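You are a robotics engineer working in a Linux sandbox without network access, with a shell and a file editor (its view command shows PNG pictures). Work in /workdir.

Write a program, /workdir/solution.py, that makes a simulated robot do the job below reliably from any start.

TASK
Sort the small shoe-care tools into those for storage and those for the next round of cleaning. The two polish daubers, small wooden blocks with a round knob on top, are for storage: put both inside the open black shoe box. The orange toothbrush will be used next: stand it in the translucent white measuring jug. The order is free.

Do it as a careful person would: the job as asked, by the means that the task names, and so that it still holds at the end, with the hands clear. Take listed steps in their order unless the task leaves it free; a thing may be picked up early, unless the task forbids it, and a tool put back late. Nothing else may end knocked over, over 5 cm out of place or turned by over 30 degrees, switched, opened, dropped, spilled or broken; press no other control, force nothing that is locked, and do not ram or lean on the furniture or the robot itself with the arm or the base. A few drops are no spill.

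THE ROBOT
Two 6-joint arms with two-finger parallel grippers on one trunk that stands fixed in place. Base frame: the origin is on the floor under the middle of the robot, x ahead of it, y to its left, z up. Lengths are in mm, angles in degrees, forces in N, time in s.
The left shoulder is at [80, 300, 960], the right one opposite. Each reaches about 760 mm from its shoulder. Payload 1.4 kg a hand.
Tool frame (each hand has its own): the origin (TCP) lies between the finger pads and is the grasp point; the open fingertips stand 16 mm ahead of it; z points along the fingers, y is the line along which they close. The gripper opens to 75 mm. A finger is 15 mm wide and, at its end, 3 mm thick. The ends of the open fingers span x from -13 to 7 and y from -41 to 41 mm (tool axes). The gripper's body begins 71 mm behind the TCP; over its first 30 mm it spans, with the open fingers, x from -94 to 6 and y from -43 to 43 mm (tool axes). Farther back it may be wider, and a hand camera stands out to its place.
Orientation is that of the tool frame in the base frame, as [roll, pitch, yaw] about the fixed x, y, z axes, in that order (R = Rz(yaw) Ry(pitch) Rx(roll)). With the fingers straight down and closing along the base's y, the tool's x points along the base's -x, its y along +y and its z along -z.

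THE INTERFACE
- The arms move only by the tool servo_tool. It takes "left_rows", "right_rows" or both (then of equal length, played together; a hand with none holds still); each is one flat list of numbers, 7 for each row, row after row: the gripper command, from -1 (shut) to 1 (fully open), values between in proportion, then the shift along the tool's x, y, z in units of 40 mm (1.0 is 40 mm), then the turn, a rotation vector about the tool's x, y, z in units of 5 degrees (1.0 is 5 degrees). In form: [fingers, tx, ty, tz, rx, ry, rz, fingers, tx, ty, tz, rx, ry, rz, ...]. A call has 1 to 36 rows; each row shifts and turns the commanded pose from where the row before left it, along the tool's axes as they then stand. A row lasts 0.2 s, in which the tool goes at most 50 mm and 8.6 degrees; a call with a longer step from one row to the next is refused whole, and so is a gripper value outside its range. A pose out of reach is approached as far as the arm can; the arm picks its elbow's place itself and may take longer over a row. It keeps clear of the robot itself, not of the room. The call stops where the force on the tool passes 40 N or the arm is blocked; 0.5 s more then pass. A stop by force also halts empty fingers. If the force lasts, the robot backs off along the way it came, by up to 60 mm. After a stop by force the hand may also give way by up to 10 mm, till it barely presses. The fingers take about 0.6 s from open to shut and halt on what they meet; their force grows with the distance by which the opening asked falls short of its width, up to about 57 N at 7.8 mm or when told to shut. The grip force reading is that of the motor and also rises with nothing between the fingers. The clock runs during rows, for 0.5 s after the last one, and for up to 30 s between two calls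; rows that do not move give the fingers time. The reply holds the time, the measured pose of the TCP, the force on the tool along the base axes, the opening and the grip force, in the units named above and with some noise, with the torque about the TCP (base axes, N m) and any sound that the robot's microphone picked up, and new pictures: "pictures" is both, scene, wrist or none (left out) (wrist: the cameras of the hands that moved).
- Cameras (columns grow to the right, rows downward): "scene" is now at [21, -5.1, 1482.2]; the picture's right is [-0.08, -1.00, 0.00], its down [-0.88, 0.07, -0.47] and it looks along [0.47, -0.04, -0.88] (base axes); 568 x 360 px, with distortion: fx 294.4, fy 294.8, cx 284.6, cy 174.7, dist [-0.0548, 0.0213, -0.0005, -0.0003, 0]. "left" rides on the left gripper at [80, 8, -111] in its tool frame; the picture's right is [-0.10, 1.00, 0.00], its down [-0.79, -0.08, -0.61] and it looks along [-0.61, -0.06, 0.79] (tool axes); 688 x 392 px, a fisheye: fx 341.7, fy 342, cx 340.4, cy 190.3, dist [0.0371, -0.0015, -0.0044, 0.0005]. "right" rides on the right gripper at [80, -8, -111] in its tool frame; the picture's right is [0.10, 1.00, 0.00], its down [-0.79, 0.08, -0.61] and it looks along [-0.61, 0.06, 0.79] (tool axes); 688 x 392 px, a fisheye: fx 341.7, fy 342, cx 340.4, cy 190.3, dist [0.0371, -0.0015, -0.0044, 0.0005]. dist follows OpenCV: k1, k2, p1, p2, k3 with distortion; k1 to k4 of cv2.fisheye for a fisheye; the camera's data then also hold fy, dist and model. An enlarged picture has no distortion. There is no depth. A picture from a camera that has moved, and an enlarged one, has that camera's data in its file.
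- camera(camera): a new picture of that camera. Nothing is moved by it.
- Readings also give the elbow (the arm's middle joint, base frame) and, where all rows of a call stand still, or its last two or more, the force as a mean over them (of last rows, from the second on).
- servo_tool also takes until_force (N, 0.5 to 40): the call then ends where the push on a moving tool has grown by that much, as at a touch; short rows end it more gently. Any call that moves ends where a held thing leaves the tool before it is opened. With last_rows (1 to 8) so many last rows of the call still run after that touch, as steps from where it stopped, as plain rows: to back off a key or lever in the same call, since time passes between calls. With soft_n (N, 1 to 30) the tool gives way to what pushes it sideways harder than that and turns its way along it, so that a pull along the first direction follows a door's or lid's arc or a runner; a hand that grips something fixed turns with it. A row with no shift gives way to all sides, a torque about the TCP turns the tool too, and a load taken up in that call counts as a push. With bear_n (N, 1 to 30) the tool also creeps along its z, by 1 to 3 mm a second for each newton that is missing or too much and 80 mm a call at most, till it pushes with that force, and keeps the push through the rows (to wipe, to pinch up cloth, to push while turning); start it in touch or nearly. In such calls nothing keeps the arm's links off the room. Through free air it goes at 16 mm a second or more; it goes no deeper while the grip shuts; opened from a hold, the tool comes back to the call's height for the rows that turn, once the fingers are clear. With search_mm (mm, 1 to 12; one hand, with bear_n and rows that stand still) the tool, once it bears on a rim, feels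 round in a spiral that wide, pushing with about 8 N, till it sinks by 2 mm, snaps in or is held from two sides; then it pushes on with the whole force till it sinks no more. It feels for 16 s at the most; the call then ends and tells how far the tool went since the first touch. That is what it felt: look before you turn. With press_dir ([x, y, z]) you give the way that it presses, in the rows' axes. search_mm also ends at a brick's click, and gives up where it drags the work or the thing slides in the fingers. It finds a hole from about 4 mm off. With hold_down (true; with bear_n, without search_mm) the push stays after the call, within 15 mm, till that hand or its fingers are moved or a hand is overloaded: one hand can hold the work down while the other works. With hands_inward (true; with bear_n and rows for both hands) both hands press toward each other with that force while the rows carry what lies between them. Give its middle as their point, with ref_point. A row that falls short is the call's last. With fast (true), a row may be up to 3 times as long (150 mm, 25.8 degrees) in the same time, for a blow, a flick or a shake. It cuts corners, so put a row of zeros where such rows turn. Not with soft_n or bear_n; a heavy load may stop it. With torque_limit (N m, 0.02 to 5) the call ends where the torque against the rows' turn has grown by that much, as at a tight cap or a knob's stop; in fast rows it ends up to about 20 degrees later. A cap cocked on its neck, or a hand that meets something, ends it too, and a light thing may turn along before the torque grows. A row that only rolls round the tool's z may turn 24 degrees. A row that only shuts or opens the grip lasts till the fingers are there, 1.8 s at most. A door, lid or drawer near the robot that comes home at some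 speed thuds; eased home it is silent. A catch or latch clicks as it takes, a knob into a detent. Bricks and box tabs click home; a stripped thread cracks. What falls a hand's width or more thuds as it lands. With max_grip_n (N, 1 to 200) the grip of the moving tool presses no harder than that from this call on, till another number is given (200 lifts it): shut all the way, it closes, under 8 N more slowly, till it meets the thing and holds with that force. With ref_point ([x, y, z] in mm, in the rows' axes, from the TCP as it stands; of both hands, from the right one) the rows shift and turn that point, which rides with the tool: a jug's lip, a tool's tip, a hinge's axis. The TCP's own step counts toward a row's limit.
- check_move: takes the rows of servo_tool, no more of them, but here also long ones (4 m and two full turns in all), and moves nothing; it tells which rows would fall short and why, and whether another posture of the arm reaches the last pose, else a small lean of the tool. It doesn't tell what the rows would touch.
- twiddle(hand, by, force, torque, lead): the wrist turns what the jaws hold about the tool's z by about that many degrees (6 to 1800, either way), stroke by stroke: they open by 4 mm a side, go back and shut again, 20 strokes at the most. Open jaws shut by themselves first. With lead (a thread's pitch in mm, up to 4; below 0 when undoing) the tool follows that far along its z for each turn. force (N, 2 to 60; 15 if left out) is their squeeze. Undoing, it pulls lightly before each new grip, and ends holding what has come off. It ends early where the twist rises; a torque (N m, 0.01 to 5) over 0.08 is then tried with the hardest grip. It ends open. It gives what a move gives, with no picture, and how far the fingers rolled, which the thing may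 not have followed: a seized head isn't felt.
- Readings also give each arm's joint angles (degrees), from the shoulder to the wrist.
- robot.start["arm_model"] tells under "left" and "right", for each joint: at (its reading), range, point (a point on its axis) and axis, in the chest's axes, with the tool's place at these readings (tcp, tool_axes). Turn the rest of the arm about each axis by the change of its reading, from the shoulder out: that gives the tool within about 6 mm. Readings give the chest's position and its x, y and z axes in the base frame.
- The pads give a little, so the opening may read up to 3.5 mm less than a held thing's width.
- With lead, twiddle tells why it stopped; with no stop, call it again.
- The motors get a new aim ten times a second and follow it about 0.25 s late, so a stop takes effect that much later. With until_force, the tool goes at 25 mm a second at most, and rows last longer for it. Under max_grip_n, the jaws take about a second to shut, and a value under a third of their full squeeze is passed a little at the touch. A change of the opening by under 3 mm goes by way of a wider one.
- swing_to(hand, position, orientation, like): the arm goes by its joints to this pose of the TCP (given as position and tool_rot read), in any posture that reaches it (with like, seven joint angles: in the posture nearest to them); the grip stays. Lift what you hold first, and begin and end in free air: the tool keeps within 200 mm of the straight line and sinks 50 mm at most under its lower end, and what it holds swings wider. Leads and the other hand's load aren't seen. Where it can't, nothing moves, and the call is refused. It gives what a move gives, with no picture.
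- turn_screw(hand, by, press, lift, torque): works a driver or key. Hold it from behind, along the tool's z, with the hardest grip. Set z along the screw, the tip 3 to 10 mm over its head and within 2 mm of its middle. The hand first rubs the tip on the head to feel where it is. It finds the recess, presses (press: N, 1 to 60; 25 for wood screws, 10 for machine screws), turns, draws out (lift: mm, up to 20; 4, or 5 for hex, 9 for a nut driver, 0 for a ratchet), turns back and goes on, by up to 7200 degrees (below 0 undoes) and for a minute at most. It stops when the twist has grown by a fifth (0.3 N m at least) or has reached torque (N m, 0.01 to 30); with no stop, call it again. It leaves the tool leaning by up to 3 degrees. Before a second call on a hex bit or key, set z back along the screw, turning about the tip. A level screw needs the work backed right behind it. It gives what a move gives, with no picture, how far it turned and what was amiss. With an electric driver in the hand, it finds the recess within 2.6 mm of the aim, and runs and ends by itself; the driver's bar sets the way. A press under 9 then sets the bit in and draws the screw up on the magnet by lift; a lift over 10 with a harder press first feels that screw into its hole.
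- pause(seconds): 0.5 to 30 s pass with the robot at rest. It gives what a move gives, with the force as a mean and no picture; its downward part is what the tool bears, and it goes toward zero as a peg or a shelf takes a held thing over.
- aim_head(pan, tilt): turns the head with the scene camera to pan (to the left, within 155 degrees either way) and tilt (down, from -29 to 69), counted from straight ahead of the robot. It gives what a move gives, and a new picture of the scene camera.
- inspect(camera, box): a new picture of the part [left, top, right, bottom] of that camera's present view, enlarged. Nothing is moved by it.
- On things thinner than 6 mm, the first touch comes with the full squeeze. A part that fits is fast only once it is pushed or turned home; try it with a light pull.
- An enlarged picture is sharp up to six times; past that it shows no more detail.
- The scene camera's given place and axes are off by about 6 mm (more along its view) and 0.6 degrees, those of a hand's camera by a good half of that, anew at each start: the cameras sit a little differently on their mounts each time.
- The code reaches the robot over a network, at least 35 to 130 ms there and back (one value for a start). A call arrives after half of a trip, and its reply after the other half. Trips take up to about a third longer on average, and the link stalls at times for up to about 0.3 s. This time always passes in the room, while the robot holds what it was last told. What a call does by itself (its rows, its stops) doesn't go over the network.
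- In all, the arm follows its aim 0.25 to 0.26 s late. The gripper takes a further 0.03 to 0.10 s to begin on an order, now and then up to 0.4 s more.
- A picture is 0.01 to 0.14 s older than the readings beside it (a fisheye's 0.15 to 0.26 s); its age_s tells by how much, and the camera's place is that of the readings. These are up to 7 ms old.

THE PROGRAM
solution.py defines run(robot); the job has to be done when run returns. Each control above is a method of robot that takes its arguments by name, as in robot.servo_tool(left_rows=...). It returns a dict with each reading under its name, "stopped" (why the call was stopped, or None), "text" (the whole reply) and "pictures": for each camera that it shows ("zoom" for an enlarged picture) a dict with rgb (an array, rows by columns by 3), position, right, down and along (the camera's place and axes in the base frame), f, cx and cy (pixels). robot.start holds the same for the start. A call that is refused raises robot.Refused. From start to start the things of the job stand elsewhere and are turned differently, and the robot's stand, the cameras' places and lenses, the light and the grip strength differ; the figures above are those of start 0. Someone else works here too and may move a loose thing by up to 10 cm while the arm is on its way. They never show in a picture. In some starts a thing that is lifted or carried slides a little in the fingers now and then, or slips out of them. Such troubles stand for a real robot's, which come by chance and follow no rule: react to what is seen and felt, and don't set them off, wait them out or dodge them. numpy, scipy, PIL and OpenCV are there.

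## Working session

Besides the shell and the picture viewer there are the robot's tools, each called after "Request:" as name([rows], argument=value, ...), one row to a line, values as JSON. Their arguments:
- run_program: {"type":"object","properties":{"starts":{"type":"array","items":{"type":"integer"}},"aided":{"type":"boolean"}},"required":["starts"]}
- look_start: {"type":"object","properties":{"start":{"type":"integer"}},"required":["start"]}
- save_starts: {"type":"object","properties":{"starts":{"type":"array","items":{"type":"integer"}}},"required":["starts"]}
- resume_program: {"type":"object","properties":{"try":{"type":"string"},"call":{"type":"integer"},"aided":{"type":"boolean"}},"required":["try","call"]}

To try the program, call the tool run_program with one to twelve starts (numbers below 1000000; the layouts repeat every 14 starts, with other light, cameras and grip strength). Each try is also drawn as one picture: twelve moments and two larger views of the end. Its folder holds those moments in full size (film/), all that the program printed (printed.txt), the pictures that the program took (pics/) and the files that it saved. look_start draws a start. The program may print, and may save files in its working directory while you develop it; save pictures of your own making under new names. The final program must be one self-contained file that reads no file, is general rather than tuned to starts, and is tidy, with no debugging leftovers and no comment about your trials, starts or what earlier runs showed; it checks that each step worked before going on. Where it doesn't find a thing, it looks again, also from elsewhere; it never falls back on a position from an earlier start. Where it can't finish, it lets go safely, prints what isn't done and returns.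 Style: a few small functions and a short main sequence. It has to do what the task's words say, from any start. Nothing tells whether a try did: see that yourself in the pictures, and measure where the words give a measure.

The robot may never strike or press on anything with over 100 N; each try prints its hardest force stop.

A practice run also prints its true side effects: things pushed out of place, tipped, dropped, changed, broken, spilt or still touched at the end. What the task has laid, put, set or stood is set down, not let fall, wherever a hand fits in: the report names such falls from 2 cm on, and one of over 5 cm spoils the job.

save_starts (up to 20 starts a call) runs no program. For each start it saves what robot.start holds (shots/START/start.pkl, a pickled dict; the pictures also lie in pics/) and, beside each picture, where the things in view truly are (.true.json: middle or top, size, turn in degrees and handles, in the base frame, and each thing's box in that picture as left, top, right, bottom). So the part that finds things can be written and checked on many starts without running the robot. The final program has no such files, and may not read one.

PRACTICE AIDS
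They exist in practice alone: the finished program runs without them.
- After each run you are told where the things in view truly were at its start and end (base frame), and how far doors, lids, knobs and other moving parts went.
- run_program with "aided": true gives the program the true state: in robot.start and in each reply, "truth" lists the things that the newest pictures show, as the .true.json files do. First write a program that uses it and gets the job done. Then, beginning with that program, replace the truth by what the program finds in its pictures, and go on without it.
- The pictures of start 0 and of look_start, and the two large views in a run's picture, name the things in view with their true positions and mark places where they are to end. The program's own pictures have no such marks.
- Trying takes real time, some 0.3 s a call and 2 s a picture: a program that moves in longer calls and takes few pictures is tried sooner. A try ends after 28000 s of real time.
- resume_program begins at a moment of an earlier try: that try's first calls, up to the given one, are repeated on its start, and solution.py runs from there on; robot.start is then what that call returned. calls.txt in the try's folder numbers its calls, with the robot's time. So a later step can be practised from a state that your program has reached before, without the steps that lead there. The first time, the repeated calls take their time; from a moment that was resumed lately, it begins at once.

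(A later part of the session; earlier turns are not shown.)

```bash
cd /workdir; cat src/6_main.py; cat src/5*.py
```

```text
# ---------------------------------------------------------------- the survey

WANTED = {"dauber": 2, "toothbrush": 1}
WORKPLACE = np.array([600.0, 30.0, TABLE + 50])
SPOTS = origin(combos(shift([480, 660]), shift(y=np.arange(-450, 451, 180))))


class Head:
    """The head camera, with the offset that brings what it sees into line with the arms."""

    def __init__(self, robot):
        self.robot, self.offset = robot, np.zeros(3)

    def eye(self, pan=0):
        """Aim the head; gives a function that takes an enlarged view of what is around a centre."""
        frame = View(self.robot.aim_head(pan=pan, tilt=52)["pictures"]["scene"], WORKPLACE, 150)
        size = np.array(frame.open.shape[::-1])

        def look(centre, radius, things):
            pixel = np.clip(frame.project(centre - self.offset), 0, size)
            half = size / size[0] * radius * frame.camera["f"] / ((centre - frame.eye) @ frame.axes[2])
            box = np.clip([pixel - half, pixel + half], 0, size).astype(int).ravel().tolist()
            picture = self.robot.inspect(camera="scene", box=box)["pictures"]["zoom"]
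            return View({**picture, "position": picture["position"] + self.offset}, centre, radius, things)
        return look


def hand_eye(hand):
    """The like for a picture of the hand's camera."""
    return partial(View, hand.robot.camera(camera=hand.name)["pictures"][hand.name])


def lacking(things, name):
    return WANTED[name] - sum(thing.kind.name == name for thing in things)


def take_in(scene, look, centre):
    """Add to the scene what it lacks so far and this camera shows."""
    view = look(centre, 620, scene.standing)
    if not scene.box:
        box, jug = search(view, [BOX], SPOTS, 130), search(view, [JUG], SPOTS, 130)
        if min(box.score, jug.score) < SEEN:
            return
        scene.box, scene.jug = box, jug
    box, jug, *_ = known = [refine(view, thing, 40) for thing in scene.standing]
    for kinds in ([TOOTHBRUSH], DAUBERS, DAUBERS):
        view.pass_over(known)
        if lacking(scene.tools, kinds[0].name) and (thing := search(view, kinds[:2], SPOTS, 130)).score > SEEN - .1:
            close = look(middle(thing), 150, known + [thing])
            close.pass_over(known)
            thing = search(close, kinds, [middle(thing)], 45)
            if thing.score > SEEN and past_box_wall(box, middle(thing)) > 0:
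                scene.loose.append(thing)
                known.append(thing)
    if lacking(scene.tools, "dauber"):
        scene.in_box = max(scene.in_box, daubers_in(view, box, lacking(scene.loose, "dauber")), key=len)
    if lacking(scene.tools, "toothbrush"):
        scene.in_jug = toothbrush_in(look(middle(jug), 190, known), jug)
    if scene.clutter is None:
        map_table(view, scene)


def hiding_places(scene):
    """Where a thing may be that the head doesn't see: in its home, or behind the box or the jug."""
    homes = [middle(home) for name, home in (("dauber", scene.box), ("toothbrush", scene.jug))
             if lacking(scene.tools, name)]
    behind = [origin(thing.pose) * (X + Y) * (1 + 110 / norm(origin(thing.pose)[:2])) + (TABLE + 40) * Z
              for thing in (scene.box, scene.jug)]
    return homes + behind


def survey(head, hands, missed):
    """Find everything anew: with the head and, for what that doesn't show, with a hand from above."""
    scene = Scene(missed)
    for hand in hands.values():
        hand.park()
    for pan in (0, 25, -25):
        if not scene.box:
            take_in(scene, head.eye(pan), WORKPLACE + 8 * pan * Y)
    for spot in hiding_places(scene) if scene.box else ():
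        if len(scene.tools) < sum(WANTED.values()) and (lookout := plan_lookout(scene, spot)):
            hand, tool = hands[lookout[0]], lookout[1]
            hand.follow(way_across(scene, scene.box, hand.name, hand.tool, tool))
            take_in(scene, hand_eye(hand), spot)
            hand.follow(way_across(scene, scene.box, hand.name, hand.tool, PARKED[hand.name]))
    return scene


# ---------------------------------------------------------------- the steps of a move

def undisturbed(head, hand, scene):
    """Whether the box and the jug still stand where they were seen; if not, the scene is put right."""
    view, still = head.eye()(WORKPLACE, 620, scene.standing), True
    view.pass_over_arm(hand.name, hand.tool)
    for home in (scene.box, scene.jug):
        seen = slide(view, home, 115, doubt=.1)
        if seen.score > SEEN - .1 and norm(middle(seen) - middle(home)) > 20:
            print(f"The {home.kind.name} has been moved.")
            home.pose, still = seen.pose, False
    return still


def close_in(hand, scene, move):
    """From just short of the grip, correct the thing's pose by the hand's camera; False if it isn't there."""
    thing, planned = move.thing, move.thing.pose
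    for _ in range(2):
        view = hand_eye(hand)(origin(thing.pose @ move.grip), 90, scene.standing)
        offset, score = sight(view, thing, move.grip)
        if score < .45 or norm(origin(thing.pose) + offset - origin(planned)) > 55:
            return False
        thing.pose = shift(*offset) @ thing.pose
        tool = thing.pose @ move.grip
        short = within_reach(hand.name, tool @ shift(z=8 - STANDOFF), origin(tool), spare=6)
        tool = within_reach(hand.name, short @ shift(z=STANDOFF - 8), origin(tool), spare=6)
        move.grip = np.linalg.inv(thing.pose) @ tool
        if not hand.reach([tool @ shift(z=8 - STANDOFF)], step=10, within=4):
            return False
        if norm(offset) < 12:
            break
    return True


def grasp(hand, thing):
    """Shut the fingers; tells whether they hold the thing. What lies flat is gripped from the table up,
    which is felt for once more when they are nearly shut, as the lower fingertip rises on its way in."""
    for opening in (16, 0) if thing.kind.flat else (0,):
        if thing.kind.flat and not hand.touch_down(tries=1):
            return False
        hand.set_fingers(opening)
    least, most = thing.kind.width
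    return least < hand.gap < most


def lift(hand, scene, move):
    """Take the thing off the table, draw it clear and raise it; tells whether it hasn't slid in the fingers."""
    thing, gripped = move.thing, hand.gap
    thing.aside = way_out(scene, thing, move)
    way = lift_way(hand.name, thing.aside @ thing.pose, move.grip)
    if norm(origin(thing.aside)[:2]) > 1:
        way.insert(0, shift(z=thing.aside[2, 3]) @ hand.tool)
    return hand.follow(way, step=20) and hand.holding and hand.gap > gripped - 1.3


def take(head, hand, scene, move):
    """Come up to the thing, grip it and lift it; tells whether it is held well."""
    thing = move.thing
    way = reach_way(hand.name, thing.pose, move.grip)
    hand.opening = roomy_gap(scene, thing, hand.name, way[0])
    return (hand.reach(way_across(scene, thing, hand.name, hand.tool, way[-1]), within=8)
            and undisturbed(head, hand, scene)
            and hand.reach(way[-2:0:-1], step=20, within=4)
            and close_in(hand, scene, move)
            and hand.reach([shift(z=14 if thing.kind.flat else 1) @ thing.pose @ move.grip], step=10)
            and grasp(hand, thing)
            and lift(hand, scene, move))


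def realign(head, scene, move, miss):
    """Where the head missed the thing's place, it will have missed the others' in much the same way."""
    step = np.clip(.6 * miss, -20, 20) * (X + Y)
    head.offset = head.offset + step
    for other in [scene.box, scene.jug] + scene.tools:
        if other is not move.thing:
            other.pose = shift(*step) @ other.pose
    if move.home and (better := way_home(scene, move.thing, move.grip)).quality > LEAST:
        move.goal, move.entry = better.goal, better.entry


def bring(hand, scene, move):
    """Carry the thing to above its goal."""
    above = lift_way(hand.name, move.goal, move.grip, move.entry)[-1]
    return hand.reach(way_across(scene, move.thing, hand.name, hand.tool, above, move.grip), within=5)


def line_up(head, hand, scene, move):
    """Shift the goal by what the head sees the toothbrush hang off its place above the jug."""
    view = head.eye()(middle(scene.jug) + 60 * Z, 320, scene.standing)
    held = Thing(TOOTHBRUSH, hand.tool @ np.linalg.inv(move.grip))
    seen = slide(view.narrowed("orange"), held, 45, doubt=.15)
    if seen.score > SEEN:
        move.goal = shift(*.6 * (origin(held.pose) - origin(seen.pose))) @ move.goal


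def lower(hand, move):
    """Lower the thing until it rests on something; tells whether that is at its goal's height."""
    way = lift_way(hand.name, move.goal, move.grip, move.entry)
    below = [tool for tool in way[-2:1:-1] + [shift(z=18) @ way[0]] if tool[2, 3] < hand.tool[2, 3]]
    if hand.holding and below:
        hand.reach(below, step=15, within=4)
    return hand.holding and hand.touch_down() and hand.tool[2, 3] < way[0][2, 3] + 30


def put(head, hand, scene, move):
    """Set the thing down at its goal; tells whether it rests there."""
    if not (bring(hand, scene, move) and undisturbed(head, hand, scene)):
        return False
    if move.home is scene.jug:
        line_up(head, hand, scene, move)
    return lower(hand, move)


def withdraw(hand, scene, move):
    """Open the fingers and leave, upward first."""
    hand.set_fingers(max(roomy_gap(scene, move.thing, hand.name, hand.tool), min(hand.gap + 15, FULL_GAP)))
    hand.rise(move.entry)
    hand.follow(way_across(scene, move.thing, hand.name, hand.tool, PARKED[hand.name]))


def carry_out(head, hand, scene, move):
    """Make the move. Where a step fails, the thing is set back and that pose is shunned from then on."""
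    seen, start = move.thing.pose, move.thing.pose @ move.grip
    if not take(head, hand, scene, move):
        print(f"The {move.thing.kind.name} wasn't picked up.")
        scene.missed.append(start)
        move = replace(move, goal=move.thing.aside @ move.thing.pose, entry=LIFT)
        lower(hand, move)
    else:
        realign(head, scene, move, origin(move.thing.pose) - origin(seen))
        goal = move.goal @ move.grip
        if not put(head, hand, scene, move):
            print(f"The {move.thing.kind.name} wasn't set down where it was meant to be.")
            scene.missed.append(goal)
            if hand.holding:
                hand.rise(move.entry)
                move = plan_retreat(scene, move)
                bring(hand, scene, move)
                lower(hand, move)
    withdraw(hand, scene, move)


def report(scene):
    if not scene.box:
        print("Not done: the shoe box and the measuring jug weren't both found.")
    elif lacking(scene.in_box, "dauber") or lacking(scene.in_jug, "toothbrush"):
        print(f"Not done: {len(scene.in_box)} of 2 daubers seen in the box,",
              f"the toothbrush {'seen' if scene.in_jug else 'not seen'} in the jug,",
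              f"{len(scene.loose)} of the tools still on the table.")
    else:
        print("Done: both daubers are in the box and the toothbrush stands in the jug.")


MOST_MOVES = 14


def run(robot):
    head, hands, missed = Head(robot), {name: Hand(robot, name) for name in SIDES}, []
    scene = survey(head, hands, missed)
    for _ in range(MOST_MOVES):
        move = plan_move(scene)
        if not move:
            break
        carry_out(head, hands[move.hand], scene, move)
        scene = survey(head, hands, missed)
    report(scene)
# ---------------------------------------------------------------- moving a hand

CLEAR_HEIGHT = TABLE + 320


class Hand:
    """One arm: its last reading and the opening that its fingers are told to keep."""

    def __init__(self, robot, name):
        self.robot, self.name = robot, name
        self.reading = robot.start
        self.opening = FULL_GAP

    @property
    def tool(self):
        pose = shift(*self.reading[self.name + "_position"])
        pose[:3, :3] = Rotation.from_euler("xyz", self.reading[self.name + "_tool_rot"], degrees=True).as_matrix()
        return pose

    @property
    def gap(self):
        return self.reading[self.name + "_finger_gap"]

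    @property
    def holding(self):
        return self.opening == 0 and self.gap > EMPTY_GAP

    def play(self, tools, **options):
        """Send the steps between tool poses as rows; False if the robot stopped on the way."""
        steps = np.linalg.inv(tools[:-1]) @ tools[1:]
        turns = Rotation.from_matrix(steps[:, :3, :3]).as_rotvec(degrees=True)
        rows = np.c_[np.full(len(steps), 2 * self.opening / FULL_GAP - 1), origin(steps) / 40, turns / 5]
        for first in range(0, len(rows), 36):
            options[self.name + "_rows"] = rows[first:first + 36].ravel().tolist()
            try:
                self.reading = self.robot.servo_tool(**options)
            except self.robot.Refused:
                return False
            if self.reading["stopped"]:
                print("Stopped:", self.reading["stopped"])
                return False
        return True

    def follow(self, tools, step=32.0, **options):
        """Go by the joints through the tool poses, starting and ending gently."""
        dense = joint_path(self.name, [self.tool] + list(tools), 60)
        steps = np.linalg.inv(dense[:-1]) @ dense[1:]
        length = np.r_[0, np.cumsum(np.maximum(norm(origin(steps)), 5 * angle_of(steps)) + 1e-6)]
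        count = int(length[-1] / step) + 2
        speeds = np.minimum(np.minimum(np.arange(count) + 1, count - np.arange(count)), 2)
        picks = np.searchsorted(length, np.cumsum(speeds) / speeds.sum() * length[-1] - 1e-7)
        return self.play(np.array([self.tool, *dense[picks[:-1]], tools[-1]]), **options)

    def settle(self, point, within=3.0):
        """Make up for the lag of the soft joints; tells whether the hand has got to the point."""
        for _ in range(5):
            miss = point - origin(self.tool)
            if norm(miss) < within or not self.follow([shift(*.6 * miss) @ self.tool], step=10):
                break
        return norm(point - origin(self.tool)) < within + 9

    def reach(self, tools, step=32.0, within=3.0):
        return self.follow(tools, step) and self.settle(origin(tools[-1]), within)

    def rise(self, entry):
        """Go up along the entry vector, but no higher than it takes to be clear of everything."""
        part = min((CLEAR_HEIGHT - self.tool[2, 3]) / entry[2], 1)
        return part < .1 or self.follow(way_up(self.name, self.tool, origin(self.tool), part * entry), step=18)

    def park(self):
        if norm(origin(self.tool) - origin(PARKED[self.name])) > 40:
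            self.rise(110 * Z)
            self.follow([PARKED[self.name]])

    def set_fingers(self, opening):
        self.opening = opening
        self.play(np.array([np.eye(4)] * 2))
        self.play(np.array([np.eye(4)] * 3))

    def touch_down(self, tries=2):
        """Sink until the hand or its load bears lightly on something; tells whether it does."""
        for _ in range(tries):
            start = self.tool
            going = self.play(np.array([np.eye(4)] * 21), bear_n=3, press_dir=(-start[2, :3]).tolist())
            if not going or start[2, 3] - self.tool[2, 3] < 33:
                return True
        return False
```

```bash
cd /workdir; cat src/4_plan.py
```

```text
# ---------------------------------------------------------------- planning

AMPLE, ENOUGH, LEAST = 28.0, 14.0, -6.0  # clearances
STANDOFF = 55.0                          # the hand waits this far back from a grip
LIFT = np.array([0, 0, 145.0])
CARTON_CORNER = (645.0, 320.0)           # a tall carton stands beyond and left of this
PARKED = {hand: shift(370, 380 * side, 1120) @ turn(Z, 14 * side) @ turn(Y, -45) @ DOWN for hand, side in SIDES.items()}


@dataclass
class Move:
    """One hand takes a thing to a goal pose, coming down along the entry vector."""
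    quality: float
    hand: str
    thing: Thing
    grip: np.ndarray
    goal: np.ndarray
    entry: np.ndarray
    home: Thing = None   # the box or the jug; None for another place on the table


def room_around(scene, thing, centres):
    """Distance of points from all that stands on the table, but for the thing itself."""
    height = centres[..., 2] - TABLE
    box = np.hypot(past_box_wall(scene.box, centres), np.maximum(height - BOX_HEIGHT, 0))
    jug = np.hypot(past_jug_wall(scene.jug, centres), np.maximum(height - JUG_HEIGHT, 0))
    clutter = np.hypot(past_clutter(scene, centres), np.maximum(height - CLUTTER_HEIGHT, 0))
    carton = (CARTON_CORNER - centres[..., :2]).max(-1) + 15
    others = [other for other in scene.tools + [scene.jug] if other is not thing]
    balls = np.vstack([balls_of(other) for other in others])
    flat = centres.reshape(-1, 3)
    squares = (flat ** 2).sum(1)[:, None] - 2 * flat @ balls[:, :3].T + (balls[:, :3] ** 2).sum(1)
    rest = (np.sqrt(np.maximum(squares, 0)) - balls[:, 3]).min(1).reshape(height.shape)
    return np.minimum.reduce([box - 2, jug - 2, clutter, carton, rest])


def brink(scene, points):
    """By how much the foremost of the points is too near the table's edge."""
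    return np.maximum(scene.edge + 70 - points[..., 0].min(-1), 0)


def clearance(scene, thing, hand, tools, grip=None):
    """The arm's least clearance at each tool pose; with a grip, the thing is in the hand."""
    centres, radii = arm_balls(hand, tools, thing.kind.gaps[0])
    above_table = (centres[..., 2] - TABLE - radii)[..., 8:]
    room = np.minimum((room_around(scene, thing, centres) - radii).min(-1), above_table.min(-1) + 4)
    if grip is not None:
        load = place(tools @ np.linalg.inv(grip), thing.kind.balls[:, :3])
        room = np.minimum(room, (room_around(scene, thing, load) - thing.kind.balls[:, 3]).min(-1) + 16)
    return room


def ease(scene, thing, hand, tools, grip=None):
    """Clearance or spare reach, whichever is shorter."""
    return np.minimum(clearance(scene, thing, hand, tools, grip), solve_arm(hand, tools)[1] + 12)


def roomy_gap(scene, thing, hand, tool):
    """An opening as much wider than the least one as there is room for."""
    least, most = thing.kind.gaps
    return np.clip(least + 2 * (clearance(scene, thing, hand, tool[None])[0] - ENOUGH), least, most)


def way_up(hand, tools, pivot, entry, parts=(.15, .4, .7, 1)):
    """Tool poses that rise along the entry vector, leaning outward where the reach asks for it."""
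    steps = [part * entry + 0 * pivot for part in parts]
    return [within_reach(hand, shift(*np.moveaxis(step, -1, 0)) @ tools, pivot + step) for step in steps]


def lift_way(hand, poses, grip, entry=LIFT):
    """From where the thing rests up into free air."""
    return [poses @ grip] + way_up(hand, poses @ grip, origin(poses), entry)


def reach_way(hand, poses, grip, entry=LIFT):
    """From the grip back along the fingers and up into free air."""
    back = poses @ grip @ shift(z=-STANDOFF)
    return [poses @ grip, back] + way_up(hand, back, origin(back), entry * [0, 0, .75], (.35, .7, 1))


def way_out(scene, thing, move=None):
    """The shift that takes the thing just off the table and, if need be, out from under the jug's handle
    or away from a wall; and, as far as the move's hand has room for it, in from the table's edge."""
    pulls = origin(combos(shift(z=[12, 26]), turn(Z, np.arange(0, 360, 30)), shift(np.arange(0, 81, 20))))[:, None]
    balls = balls_of(thing)
    paths = (pulls * (np.linspace(0, 1, 5)[:, None] * (X + Y) + Z), pulls + np.arange(15, 150, 15)[:, None] * Z)
    drawn, lifted = [(room_around(scene, thing, balls[:, :3] + path[:, :, None]) - balls[:, 3]).min((1, 2))
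                     for path in paths]
    worth = np.minimum(np.minimum(drawn + 12, lifted), 18)
    if move:
        worth = np.minimum(worth, rate(scene, thing, move.hand, shift(*pulls[:, 0].T) @ thing.pose, move.grip) + 4)
        worth -= brink(scene, balls[:, :3] + pulls) / 7
    return shift(*pulls[(worth - norm(pulls[:, 0, :2]) / 20 + pulls[:, 0, 2] / 5).argmax(), 0])


def way_across(scene, thing, hand, start, end, grip=None):
    """Tool poses through free air, bent as little as clears what is between, even with a load
    that has tipped in the fingers, and keeps that over the table."""
    level = joint_path(hand, [start, end], 12)[1:-1]
    tipped = None if grip is None else grip @ turn(Y, [[-22], [0], [22]])
    arch = np.sin(np.linspace(0, np.pi, 13)[1:-1]) ** .5
    ways = []
    for ahead, rise in itertools.product((0, -25, -50, 25, 50), (0, 20, 40, 70, 100, 140)):
        bent = shift(ahead * arch, 0, rise * arch) @ level
        way = within_reach(hand, bent, origin(bent))
        worth = min(clearance(scene, thing, hand, way, tipped).min(), 45) + 5 * min(solve_arm(hand, way)[1].min(), 0)
        if grip is not None:
            worth -= brink(scene, place(way @ np.linalg.inv(grip), thing.kind.balls[:, :3])).mean() / 2
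        ways.append((worth - abs(ahead) / 5 - rise / 8, [*way, end]))
    return max(ways, key=lambda rated: rated[0])[1]


def sight_room(scene, thing, poses, grips):
    """How far the line from the waiting hand's camera to the thing passes from all else."""
    eyes = place(poses @ grips @ shift(z=-STANDOFF), HAND_CAMERA)
    marks = place(poses, thing.kind.middle[None]) / 2 + origin(poses @ grips)[:, None] / 2
    return room_around(scene, thing, eyes + np.linspace(.1, .85, 12)[:, None] * (marks - eyes)).min(-1)


def rate(scene, thing, hand, poses, grips, entries=LIFT, aside=None):
    """The least ease in putting the thing down at each pose with the grip or, given the shift
    that draws it aside, in taking it from there."""
    poses, grips = np.broadcast_arrays(poses, grips)
    entries = np.broadcast_to(entries, (len(poses), 3))
    quality = np.where(solve_arm(hand, poses @ grips)[1] > 3, AMPLE, -np.inf)
    live = np.flatnonzero(quality > 0)
    if len(live):
        quality[live] = np.minimum(AMPLE, ease(scene, thing, hand, poses[live] @ grips[live]))
    for way, starts in [(lift_way, poses)] if aside is None else [(lift_way, aside @ poses), (reach_way, poses)]:
        live = np.flatnonzero(quality > LEAST)
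        if len(live):
            for tools in way(hand, starts[live], grips[live], entries[live]):
                here = ease(scene, thing, hand, tools, grips[live] if way is lift_way else None)
                quality[live] = np.minimum(quality[live], here)
    if aside is not None and len(live):
        quality[live] = np.minimum(quality[live], np.maximum(sight_room(scene, thing, poses[live], grips[live]), 5))
    for missed in scene.missed:
        apart = np.linalg.inv(missed) @ poses @ grips
        quality -= 6 * np.exp(-(norm(origin(apart)) / 30) ** 2 - (angle_of(apart) / 30) ** 2)
    return quality


def places_in_box(box):
    """Poses on the box's floor with their entry vectors and costs; the middle is liked best."""
    spots = combos(shift(np.arange(-100, 101, 25)), shift(y=np.arange(-40, 41, 20), z=BOX_FLOOR))
    poses = combos(box.pose, spots, turn(Z, np.arange(0, 360, 15)))
    return poses, np.tile(LIFT, (len(poses), 1)), norm(origin(poses) - origin(box.pose)) / 40


def places_in_jug(jug):
    """Poses that lean across the jug, head up; the handle's end enters through the middle."""
    poses = combos(jug.pose, turn(Z, np.arange(0, 360, 15)), shift(-30, 0, JUG_FLOOR + 2),
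                   turn(Y, np.array([26, 19, 12]) - 90), turn(X, np.arange(0, 360, 20)), shift(z=-4))
    entries = (origin(jug.pose) - origin(poses)) * [1, 1, 0] + (JUG_HEIGHT + 25) * Z
    return poses, entries, (np.degrees(np.arcsin(poses[:, 2, 0])) - 64) / 3


def places_on_table(scene, thing):
    """Poses with room all around the thing and its middle well on the table."""
    kind, centres = thing.kind, thing.kind.balls[:, :3]
    grid = combos(shift(np.arange(scene.edge + 45, 621, 20)), shift(y=np.arange(-220, 161, 20), z=TABLE))
    poses = combos(grid, turn(Z, np.arange(0, 360, 10 if kind is TOOTHBRUSH else 60)), shift(-centres[:, 0].mean()))
    points = place(poses, centres)
    outside = (past_box_wall(scene.box, points) > 0) & (past_jug_wall(scene.jug, points) > 0)
    roomy = room_around(scene, thing, points) - kind.balls[:, 3] > (12 if kind is TOOTHBRUSH else 30)
    return poses[(outside & roomy & (points[..., 0] > scene.edge - 25)).all(-1)]


def from_all_sides(kind, numbers):
    """The grips with these numbers from each side where the open fingers get past the thing, and their numbers."""
    grips, numbers = combos(turn(Z, kind.sides), kind.grips[numbers]), np.tile(numbers, len(kind.sides))
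    fingers = hand_balls(kind.gaps[0])
    centres = place(grips[:, None] @ shift(z=np.linspace(-STANDOFF, 0, 6)), fingers[:, :3])
    room = norm(centres[..., None, :] - kind.balls[:, :3]) - fingers[:, 3:] - kind.balls[:, 3]
    passing = room.min((1, 2, 3)) > 3
    return grips[passing], numbers[passing]


def home_of(scene, thing):
    """Where the thing belongs, and the hand that is nearer to there."""
    home = scene.jug if thing.kind is TOOTHBRUSH else scene.box
    return home, min(SIDES, key=lambda hand: norm(origin(home.pose) - arm_foot(hand)))


def way_home(scene, thing, grip):
    """The best place in the box or the jug for the thing, held by this grip."""
    home, hand = home_of(scene, thing)
    poses, entries, costs = places_in_jug(home) if home.kind is JUG else places_in_box(home)
    quality = rate(scene, thing, hand, poses, grip, entries) - costs
    best = quality.argmax()
    return Move(quality[best], hand, thing, grip, poses[best], entries[best], home)


def rate_at_home(scene, thing):
    """For each of the thing's grips, how well it can be set down where it belongs."""
    return np.array([way_home(scene, thing, grip).quality if homing else -np.inf
                     for grip, homing in zip(thing.kind.grips, thing.kind.homing)])


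def plan_direct(scene, thing, at_home):
    """The best move that takes the thing straight home."""
    grips, numbers = from_all_sides(thing.kind, np.flatnonzero(thing.kind.homing))
    hand = home_of(scene, thing)[1]
    taking = rate(scene, thing, hand, thing.pose, grips, aside=thing.aside) - thing.kind.costs[numbers]
    quality = np.minimum(taking, at_home[numbers])
    best = (quality + .05 * (taking + at_home[numbers])).argmax()
    return replace(way_home(scene, thing, grips[best]), quality=quality[best])


def spread(values, count, margin):
    """The numbers of the best value and of others, spread evenly over those that come near it."""
    order = np.argsort(-values)[:(values > max(values.max() - margin, LEAST)).sum()]
    return order[np.unique(np.linspace(0, len(order) - 1, min(count, len(order))).astype(int))]


def effort(kind, poses, goals):
    """A measure of how far a thing has to be shifted and turned."""
    turning = angle_of(np.linalg.inv(poses) @ goals) / 90 if kind is not DAUBERS[0] else 0
    middle = shift(kind.balls[:, 0].mean())
    return norm(origin(goals @ middle) - origin(poses @ middle)) / 150 + turning


def prospects(scene, thing, poses, at_home):
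    """How well the thing could be taken home from each pose, if need be by way of another."""
    kind, hand = thing.kind, home_of(scene, thing)[1]
    grips, numbers = from_all_sides(kind, spread(at_home, 15 if kind is TOOTHBRUSH else 5, 14))
    worth = np.full(len(poses), -np.inf)
    for i in range(0, len(grips), 1 if len(grips) < 20 else 17):
        taking = rate(scene, thing, hand, poses, grips[i], aside=np.eye(4)) - kind.costs[numbers[i]]
        worth = np.maximum(worth, np.minimum(taking, at_home[numbers[i]]))
    worth -= np.maximum(scene.edge + 40 - place(poses, kind.balls[:, :3])[..., 0].min(-1), 0) / 8
    good = spread(worth, 40, 8)
    onward = worth[good] - 6 - 6 * effort(kind, poses[:, None], poses[good])
    return np.maximum(worth, onward.max(1, initial=-np.inf))


def plan_detours(scene, thing, at_home):
    """Moves to places on the table from which the thing is easier to take home than now."""
    kind = thing.kind
    poses = np.concatenate([thing.pose[None], places_on_table(scene, thing)])
    worth = prospects(scene, thing, poses, at_home)
    better = np.flatnonzero(worth > max(worth[0] + 3, LEAST))
    if not len(better):
        return []
    better = better[spread(worth[better], 250, 20)]
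    poses, worth = poses[better], worth[better]
    grips, numbers = from_all_sides(kind, np.arange(len(kind.grips)))
    moves = []
    for hand in SIDES:
        taking = rate(scene, thing, hand, thing.pose, grips, aside=thing.aside) - kind.costs[numbers]
        for i in spread(taking, 24, 10):
            putting = np.minimum(worth, rate(scene, thing, hand, poses, grips[i]) - kind.costs[numbers[i]])
            quality = np.minimum(putting, taking[i]) + .1 * (putting + taking[i] - 2 * ENOUGH)
            quality -= effort(kind, thing.pose, poses) / 2 + 2
            moves.append(Move(quality.max(), hand, thing, grips[i], poses[quality.argmax()], LIFT))
    return moves


def plan_retreat(scene, move):
    """The move that sets the held thing down on the table again, as near to where it was as there is room."""
    thing = move.thing
    poses = np.concatenate([[thing.aside @ thing.pose], places_on_table(scene, thing)])
    quality = np.minimum(rate(scene, thing, move.hand, poses, move.grip), ENOUGH)
    best = (quality - 10 * effort(thing.kind, poses[0], poses)).argmax()
    return Move(quality[best], move.hand, thing, move.grip, poses[best], LIFT)


def plan_move(scene):
    """The next move: straight home where that leaves enough room, the farthest dauber first;
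    else the best of those and of the moves to a better place on the table."""
    things = sorted(scene.loose, key=lambda thing: (thing.kind is TOOTHBRUSH, -thing.pose[0, 3]))
    at_home, moves = {}, []
    for thing in things:
        thing.aside, at_home[thing] = way_out(scene, thing), rate_at_home(scene, thing)
        moves.append(plan_direct(scene, thing, at_home[thing]))
        if moves[-1].quality >= ENOUGH:
            return moves[-1]
    for thing in things:
        moves += plan_detours(scene, thing, at_home[thing])
    return max((move for move in moves if move.quality > LEAST), key=lambda move: move.quality, default=None)


def plan_lookout(scene, spot):
    """The hand and the tool pose whose camera looks down on the spot most steeply, well clear of all."""
    tools = combos(shift(*spot), turn(Z, np.arange(-90, 91, 15)), turn(Y, -np.arange(0, 51, 5)), DOWN,
                   turn(Z, np.arange(-90, 91, 30)), shift(z=[-210, -250]))
    rays = place(tools, HAND_CAMERA)[:, 0] - spot
    options = []
    for hand in SIDES:
        steep = np.where(ease(scene, scene.box, hand, tools) > AMPLE, rays[:, 2] / norm(rays), 0)
        steep -= np.abs(solve_arm(hand, tools)[0][:, [0, 4, 5]]).sum(1) / 3000
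        options.append((steep.max(), hand, tools[steep.argmax()]))
    steepness, hand, tool = max(options, key=lambda option: option[0])
    return (hand, tool) if steepness > 0 else None
```

```bash
cd /workdir; cat src/3_see.py; cat dev/force3.py; cat dev/droop.py
```

```text
# ---------------------------------------------------------------- seeing

SEEN = 0.55  # the least score of a fit that counts
FLAT = np.array([X, Y])
TABLE_TINT = np.float32([.09, 0, -.11])  # its red, green and blue against white, as logarithms


def ramp(values, low, high):
    return np.clip((values - low) / (high - low), 0, 1)


def crop(image, corner, size):
    matrix = np.array([[1, 0, -corner[0]], [0, 1, -corner[1]]], float)
    return cv2.warpAffine(image, matrix, tuple(map(int, size)), flags=cv2.INTER_NEAREST)


def fill(image, pixels, value):
    cv2.fillConvexPoly(image, cv2.convexHull((pixels * 8 + .5).astype(np.int32)), value, shift=3)


def edges_of(image):
    """An image's edges as vectors of length up to 1 at twice their angle, so that either side may be the brighter."""
    down, right = np.gradient(np.atleast_3d(cv2.GaussianBlur(image, (0, 0), 1.5)), axis=(0, 1))
    strength = (right ** 2 + down ** 2).sum(-1, keepdims=True) + .04 ** 2
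    return np.stack([(right ** 2 - down ** 2).sum(-1), (2 * right * down).sum(-1)], -1) / strength


class View:
    """A picture with its camera, and maps (0 to 1) of what is open to view and of where each colour is.
    Colours are reckoned against that of the table, as it looks between the things near a centre."""

    def __init__(self, picture, centre, radius, things=()):
        self.camera, self.eye = picture, np.array(picture["position"], float)
        self.axes = np.array([picture[axis] for axis in ("right", "down", "along")], float)
        logs = np.log(np.asarray(picture["rgb"], np.float32) + 5)
        self.open = np.ones(logs.shape[:2], np.float32)
        spots = lathe(*[(min(radius, 150) * part ** .5, TABLE) for part in np.linspace(.1, 1, 12)]) + centre * (X + Y)
        table = self.sample(logs, spots)[self.sample(1 - self.mask(things, 8), spots) > 0]
        table = table if len(table) > 20 else logs.reshape(-1, 3)
        self.logs = logs - np.percentile(table, 40, axis=0).astype(np.float32)
        self.edges = edges_of(logs)
        red, green, blue = np.moveaxis(self.logs, -1, 0)
        self.colours = {"tan": ramp(red - blue, .11, .23) * ramp(red, -.1, .15),
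                        "brown": ramp(red - blue, .41, .51),
                        "orange": ramp(red - green, .28, .38),
                        "white": ramp(self.logs.min(-1), .17, .45) * ramp(np.ptp(self.logs + TABLE_TINT, -1), .41, .28)}

    def sample(self, image, points):
        """What an image of the picture's size holds at the points; 0 beyond its border."""
        pixels = self.project(points).astype(np.float32)
        values = cv2.remap(image, pixels.reshape(-1, pixels.shape[-2], 2), None, cv2.INTER_NEAREST)
        return values.reshape(points.shape[:-1] + image.shape[2:])

    def project(self, points):
        camera, local = self.camera, (points - self.eye) @ self.axes.T
        aside = norm(local[..., :2]) + 1e-9
        if camera.get("model") == "fisheye":
            angle = np.minimum(np.arctan2(aside, local[..., 2]), 1.5)
            radius = angle * np.polyval([*camera["dist"][::-1], 1], angle ** 2)
        else:
            radius = aside / np.maximum(local[..., 2], aside / 3)
        focal = camera["f"], camera.get("fy", camera["f"])
        return local[..., :2] * (radius / aside)[..., None] * focal + (camera["cx"], camera["cy"])

    def pixel_size(self, point):
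        return norm(point - self.eye) / self.camera["f"]

    def colours_of(self, thing):
        return [colour for colour in self.colours if any(colour in colours for colours, _ in thing.kind.parts)]

    def outlines(self, thing):
        """The colours and the corner pixels of the thing's parts, the farthest first."""
        parts = [(colours, place(thing.pose, corners)) for colours, corners in thing.kind.parts]
        parts.sort(key=lambda part: -norm(part[1].mean(0) - self.eye))
        return [(colours, self.project(corners)) for colours, corners in parts]

    def mask(self, things, margin=0.0):
        """The pixels that the things cover, widened by a margin in mm."""
        mask = np.zeros_like(self.open)
        for thing in things:
            own = np.zeros_like(mask)
            for _, pixels in self.outlines(thing):
                fill(own, pixels, 1)
            width = 2 * round(margin / self.pixel_size(middle(thing))) + 1
            mask = np.maximum(mask, cv2.dilate(own, np.ones((width, width), np.uint8)))
        return mask

    def pass_over(self, things):
        self.open *= 1 - self.mask(things, 3)

    def pass_over_arm(self, hand, tool):
        for centre, radius in zip(*arm_balls(hand, tool, FULL_GAP)):
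            pixel = self.project(centre).astype(int).tolist()
            cv2.circle(self.open, pixel, int((radius + 10) / self.pixel_size(centre)), 0, cv2.FILLED)

    def narrowed(self, colour, rim=None):
        """The view of one colour alone and, with a rim, only of what shows within it."""
        view = copy.copy(self)
        view.colours = {colour: self.colours[colour]}
        if rim is not None:
            view.open = np.zeros_like(self.open)
            fill(view.open, self.project(rim), 1)
        return view


def draw(outlines, size, shade):
    image = np.zeros(size[::-1], np.float32)
    for colours, pixels in outlines:
        fill(image, pixels, shade(colours))
    return image


def colour_match(view, colours, outlines, size, blur, window):
    """For each shift of the outlines in the window, how well each colour fills them and ends at them."""
    seen, agreement, ideal = window(view.open), 0, 0
    for colour in colours:
        mask = draw(outlines, size, lambda own: float(colour in own))
        stencil = cv2.GaussianBlur(mask, (0, 0), blur / 4) - cv2.GaussianBlur(mask, (0, 0), blur)
        agreement += cv2.matchTemplate(window(view.colours[colour]) * seen, stencil, cv2.TM_CCORR)
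        ideal += stencil * mask
    return agreement / (.7 * cv2.matchTemplate(seen, ideal, cv2.TM_CCORR) + .3 * ideal.sum() + 1e-6)


def edge_match(view, outlines, size, window):
    """The like for the picture's edges, which also show against a background of the thing's colour."""
    shades = sorted({colours for colours, _ in outlines}, key=len)
    stencil = edges_of(draw(outlines, size, lambda own: 1 + shades.index(own) / 3))
    return cv2.matchTemplate(window(view.edges), stencil, cv2.TM_CCORR) / (.75 * (stencil ** 2).sum() + 1e-6)


def slide(view, thing, reach, plane=FLAT, doubt=0.0, by_edges=False):
    """Shift the thing in a plane, by up to reach, to where its outline fits the picture best.
    The score is about 1 for a perfect fit, less by doubt at the end of the reach."""
    centre, outlines = middle(thing), view.outlines(thing)
    scale = (view.project(centre + plane) - view.project(centre)).T
    margin = np.ceil(reach * norm(scale)).astype(int)
    blur = thing.kind.halo * norm(scale).max()
    pixels = np.clip(np.vstack([pixels for _, pixels in outlines]), -margin, view.open.shape[::-1] + margin)
    corner = np.floor(pixels.min(0) - 2.5 * blur)
    size = (pixels.max(0) + 2.5 * blur - corner).astype(int) + 2
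    outlines = [(colours, pixels - corner) for colours, pixels in outlines]
    window = partial(crop, corner=corner - margin, size=size + 2 * margin)
    score = colour_match(view, view.colours_of(thing), outlines, size, blur, window)
    if by_edges:
        score = (score + edge_match(view, outlines, size, window)) / 2
    offsets = (np.stack(np.indices(score.shape)[::-1], -1) - margin) @ np.linalg.inv(scale).T
    far = (offsets ** 2).sum(-1) / reach ** 2
    score = np.where(far <= 1, score - doubt * far, -1)
    best = np.unravel_index(score.argmax(), score.shape)
    return Thing(thing.kind, shift(*(offsets[best] @ plane)) @ thing.pose, score[best])


def surest(things):
    return max(things, key=lambda thing: thing.score - .04 * (thing.kind in DAUBERS[1:]))


def turned(thing, angles):
    """Copies of the thing, turned about the upright through its middle."""
    about = shift(*middle(thing))
    return [Thing(thing.kind, about @ turn(Z, angle) @ np.linalg.inv(about) @ thing.pose) for angle in angles]


def refine(view, thing, reach=14.0):
    """The best fit near the thing's pose, trusted only as far as all of its colours show."""
    for part in (.6, .3, .15, .07):
        angles = part * thing.kind.step * np.array([0, -1, 1])
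        thing = surest(slide(view, guess, reach, by_edges=thing.kind is BOX) for guess in turned(thing, angles))
        reach = max(reach / 2, 6)
    weakest = min(slide(view.narrowed(colour), thing, 4).score for colour in view.colours_of(thing))
    return replace(thing, score=min(thing.score, weakest + .3))


def guesses(kind, spots):
    """The thing on the table with its middle over each spot, turned every way."""
    things = [Thing(kind, shift(*spot[:2] - kind.middle[:2], TABLE)) for spot in spots]
    return [guess for thing in things for guess in turned(thing, np.arange(0, kind.period, kind.step))]


def search(view, kinds, spots, reach):
    """The best fit of one of the kinds within reach of one of the spots."""
    rough = [slide(view, thing, reach) for kind in kinds for thing in guesses(kind, spots)]
    rough.sort(key=lambda thing: -thing.score)
    return surest(refine(view, thing) for thing in rough[:4])


def sight(view, thing, grip):
    """How far from its expected place the hand's camera sees the spot to be gripped, and the score.
    A fit far from there has to be clearly better."""
    expected, fits = origin(thing.pose @ grip), []

    def worth(fit):
        return fit.score - min(norm(middle(fit) - expected) / 65, .4) ** 2

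    for roll in thing.kind.rolls:
        parts = [(colours, place(roll, corners)) for colours, corners in thing.kind.parts]
        kind = replace(thing.kind, parts=parts, middle=origin(grip))
        best = Thing(kind, thing.pose)
        for reach, depths, angle in ((70, (-75, -50, -25, -10, 10, 30, 60), 5), (10, (-8, 8), kind.step / 4),
                                     (5, (-4, 4), kind.step / 8)):
            ray = (middle(best) - view.eye) / norm(middle(best) - view.eye)
            across = np.linalg.svd(ray[None])[2][1:]
            options = [slide(view, Thing(kind, shift(*(depth * ray)) @ guess.pose), reach, across, reach / 200, True)
                       for guess in turned(best, (0, -angle, angle)) for depth in (0, *depths)]
            best = max(options, key=worth)
        fits.append(best)
    best = max(fits, key=worth)
    return middle(best) - expected, best.score


def daubers_in(view, box, most):
    """They are told from the cardboard by their browner knobs."""
    view = view.narrowed("brown", place(box.pose, slab(*BOX_INSIDE - 12, BOX_HEIGHT, BOX_HEIGHT)))
    spots, found = origin(box.pose @ shift([-100, 0, 100])), []
    for _ in range(most):
        for kind in DAUBERS[:2]:
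            dauber = search(view, [kind], spots, 95)
            if dauber.score > SEEN and past_box_wall(box, middle(dauber)) < 0:
                found.append(dauber)
                view.pass_over([dauber])
                break
    return found


def toothbrush_in(view, jug):
    view = view.narrowed("brown", place(jug.pose, lathe((JUG_RADII[1] - 4, JUG_HEIGHT))))
    area = (view.colours["brown"] * view.open).sum() * view.pixel_size(middle(jug)) ** 2
    return [Thing(TOOTHBRUSH, jug.pose @ turn(Y, -90))] if area > 30 else []


def map_table(view, scene):
    """Find the near edge, where the bright floor ends, and whatever else is bright on the table."""
    cells = np.concatenate([np.stack(np.indices(MAP_SHAPE), -1) * MAP_CELL + MAP_CORNER,
                            np.full(MAP_SHAPE + (1,), TABLE)], -1)
    clear = 1 - view.mask(scene.standing, 7)
    bright = (view.logs[..., 0] > .45) * np.maximum(view.colours["white"], view.colours["tan"]) * clear
    central = cells[:, np.abs(cells[0, :, 1]) < 250]
    floor = view.sample(bright, central).sum(1) > .25 * view.sample(clear, central).sum(1) + 2
    scene.edge = cells[floor & (cells[:, 0, 0] < 560), 0, 0].max(initial=MAP_CORNER[0]) + 14
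    taken = (view.sample(bright, cells + CLUTTER_HEIGHT / 2.5 * Z) > .5) & (cells[..., 0] > scene.edge + 10)
    taken = cv2.morphologyEx(taken.astype(np.uint8), cv2.MORPH_OPEN, np.ones((3, 3), np.uint8))
    scene.clutter = np.minimum(cv2.distanceTransform(1 - taken, cv2.DIST_L2, 5), 100) * MAP_CELL
_aim1, _lift1, _done = aim, lift, set()
def aim(head, hand, scene, move):
    key = ("aim", move.home.kind.name)
    if key not in _done:
        _done.add(key); print("[forced aim]", end=" ")
        return False
    return _aim1(head, hand, scene, move)
def lift(hand, scene, move):
    ok, key = _lift1(hand, scene, move), ("lift", move.thing.kind.name)
    if key not in _done:
        _done.add(key); print("[forced lift]", end=" ")
        return False
    return ok
def _droop(tag):
    def show(o, a):
        hand, move = a[0], a[2]
        if not o or not hand.holding: return
        P = hand.tool @ np.linalg.inv(move.grip); th = Thing(move.thing.kind, P)
        pts = place(P, np.vstack([c for _, c in th.kind.parts]))
        tr = [t for t in hand.robot.camera(camera=hand.name).get("truth", []) if th.kind.name[:5] in t["name"]]
        if not tr: return
        t = min(tr, key=lambda t: norm(np.array(t["centre"]) - middle(th)))
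        msg = f"  DROOP {tag} {_name(th)} {'home' if move.home else 'det'} along {origin(move.grip @ shift(z=9))[0]:.0f} gap {hand.gap} dc {_r(np.array(t['centre']) - middle(th))} dfoot {t['foot_top_z'][0] - pts[:, 2].min():.0f} dtop {t['foot_top_z'][1] - pts[:, 2].max():.0f} tilt {t['tilt']} plan {np.degrees(np.arccos(P[2, 2])):.0f} htilt {tilt_of(hand.tool[None])[0]:.0f}"
        _log(msg)
    return show
_wrap("lift", _droop("lift")); _wrap("bring", _droop("bring"))
```

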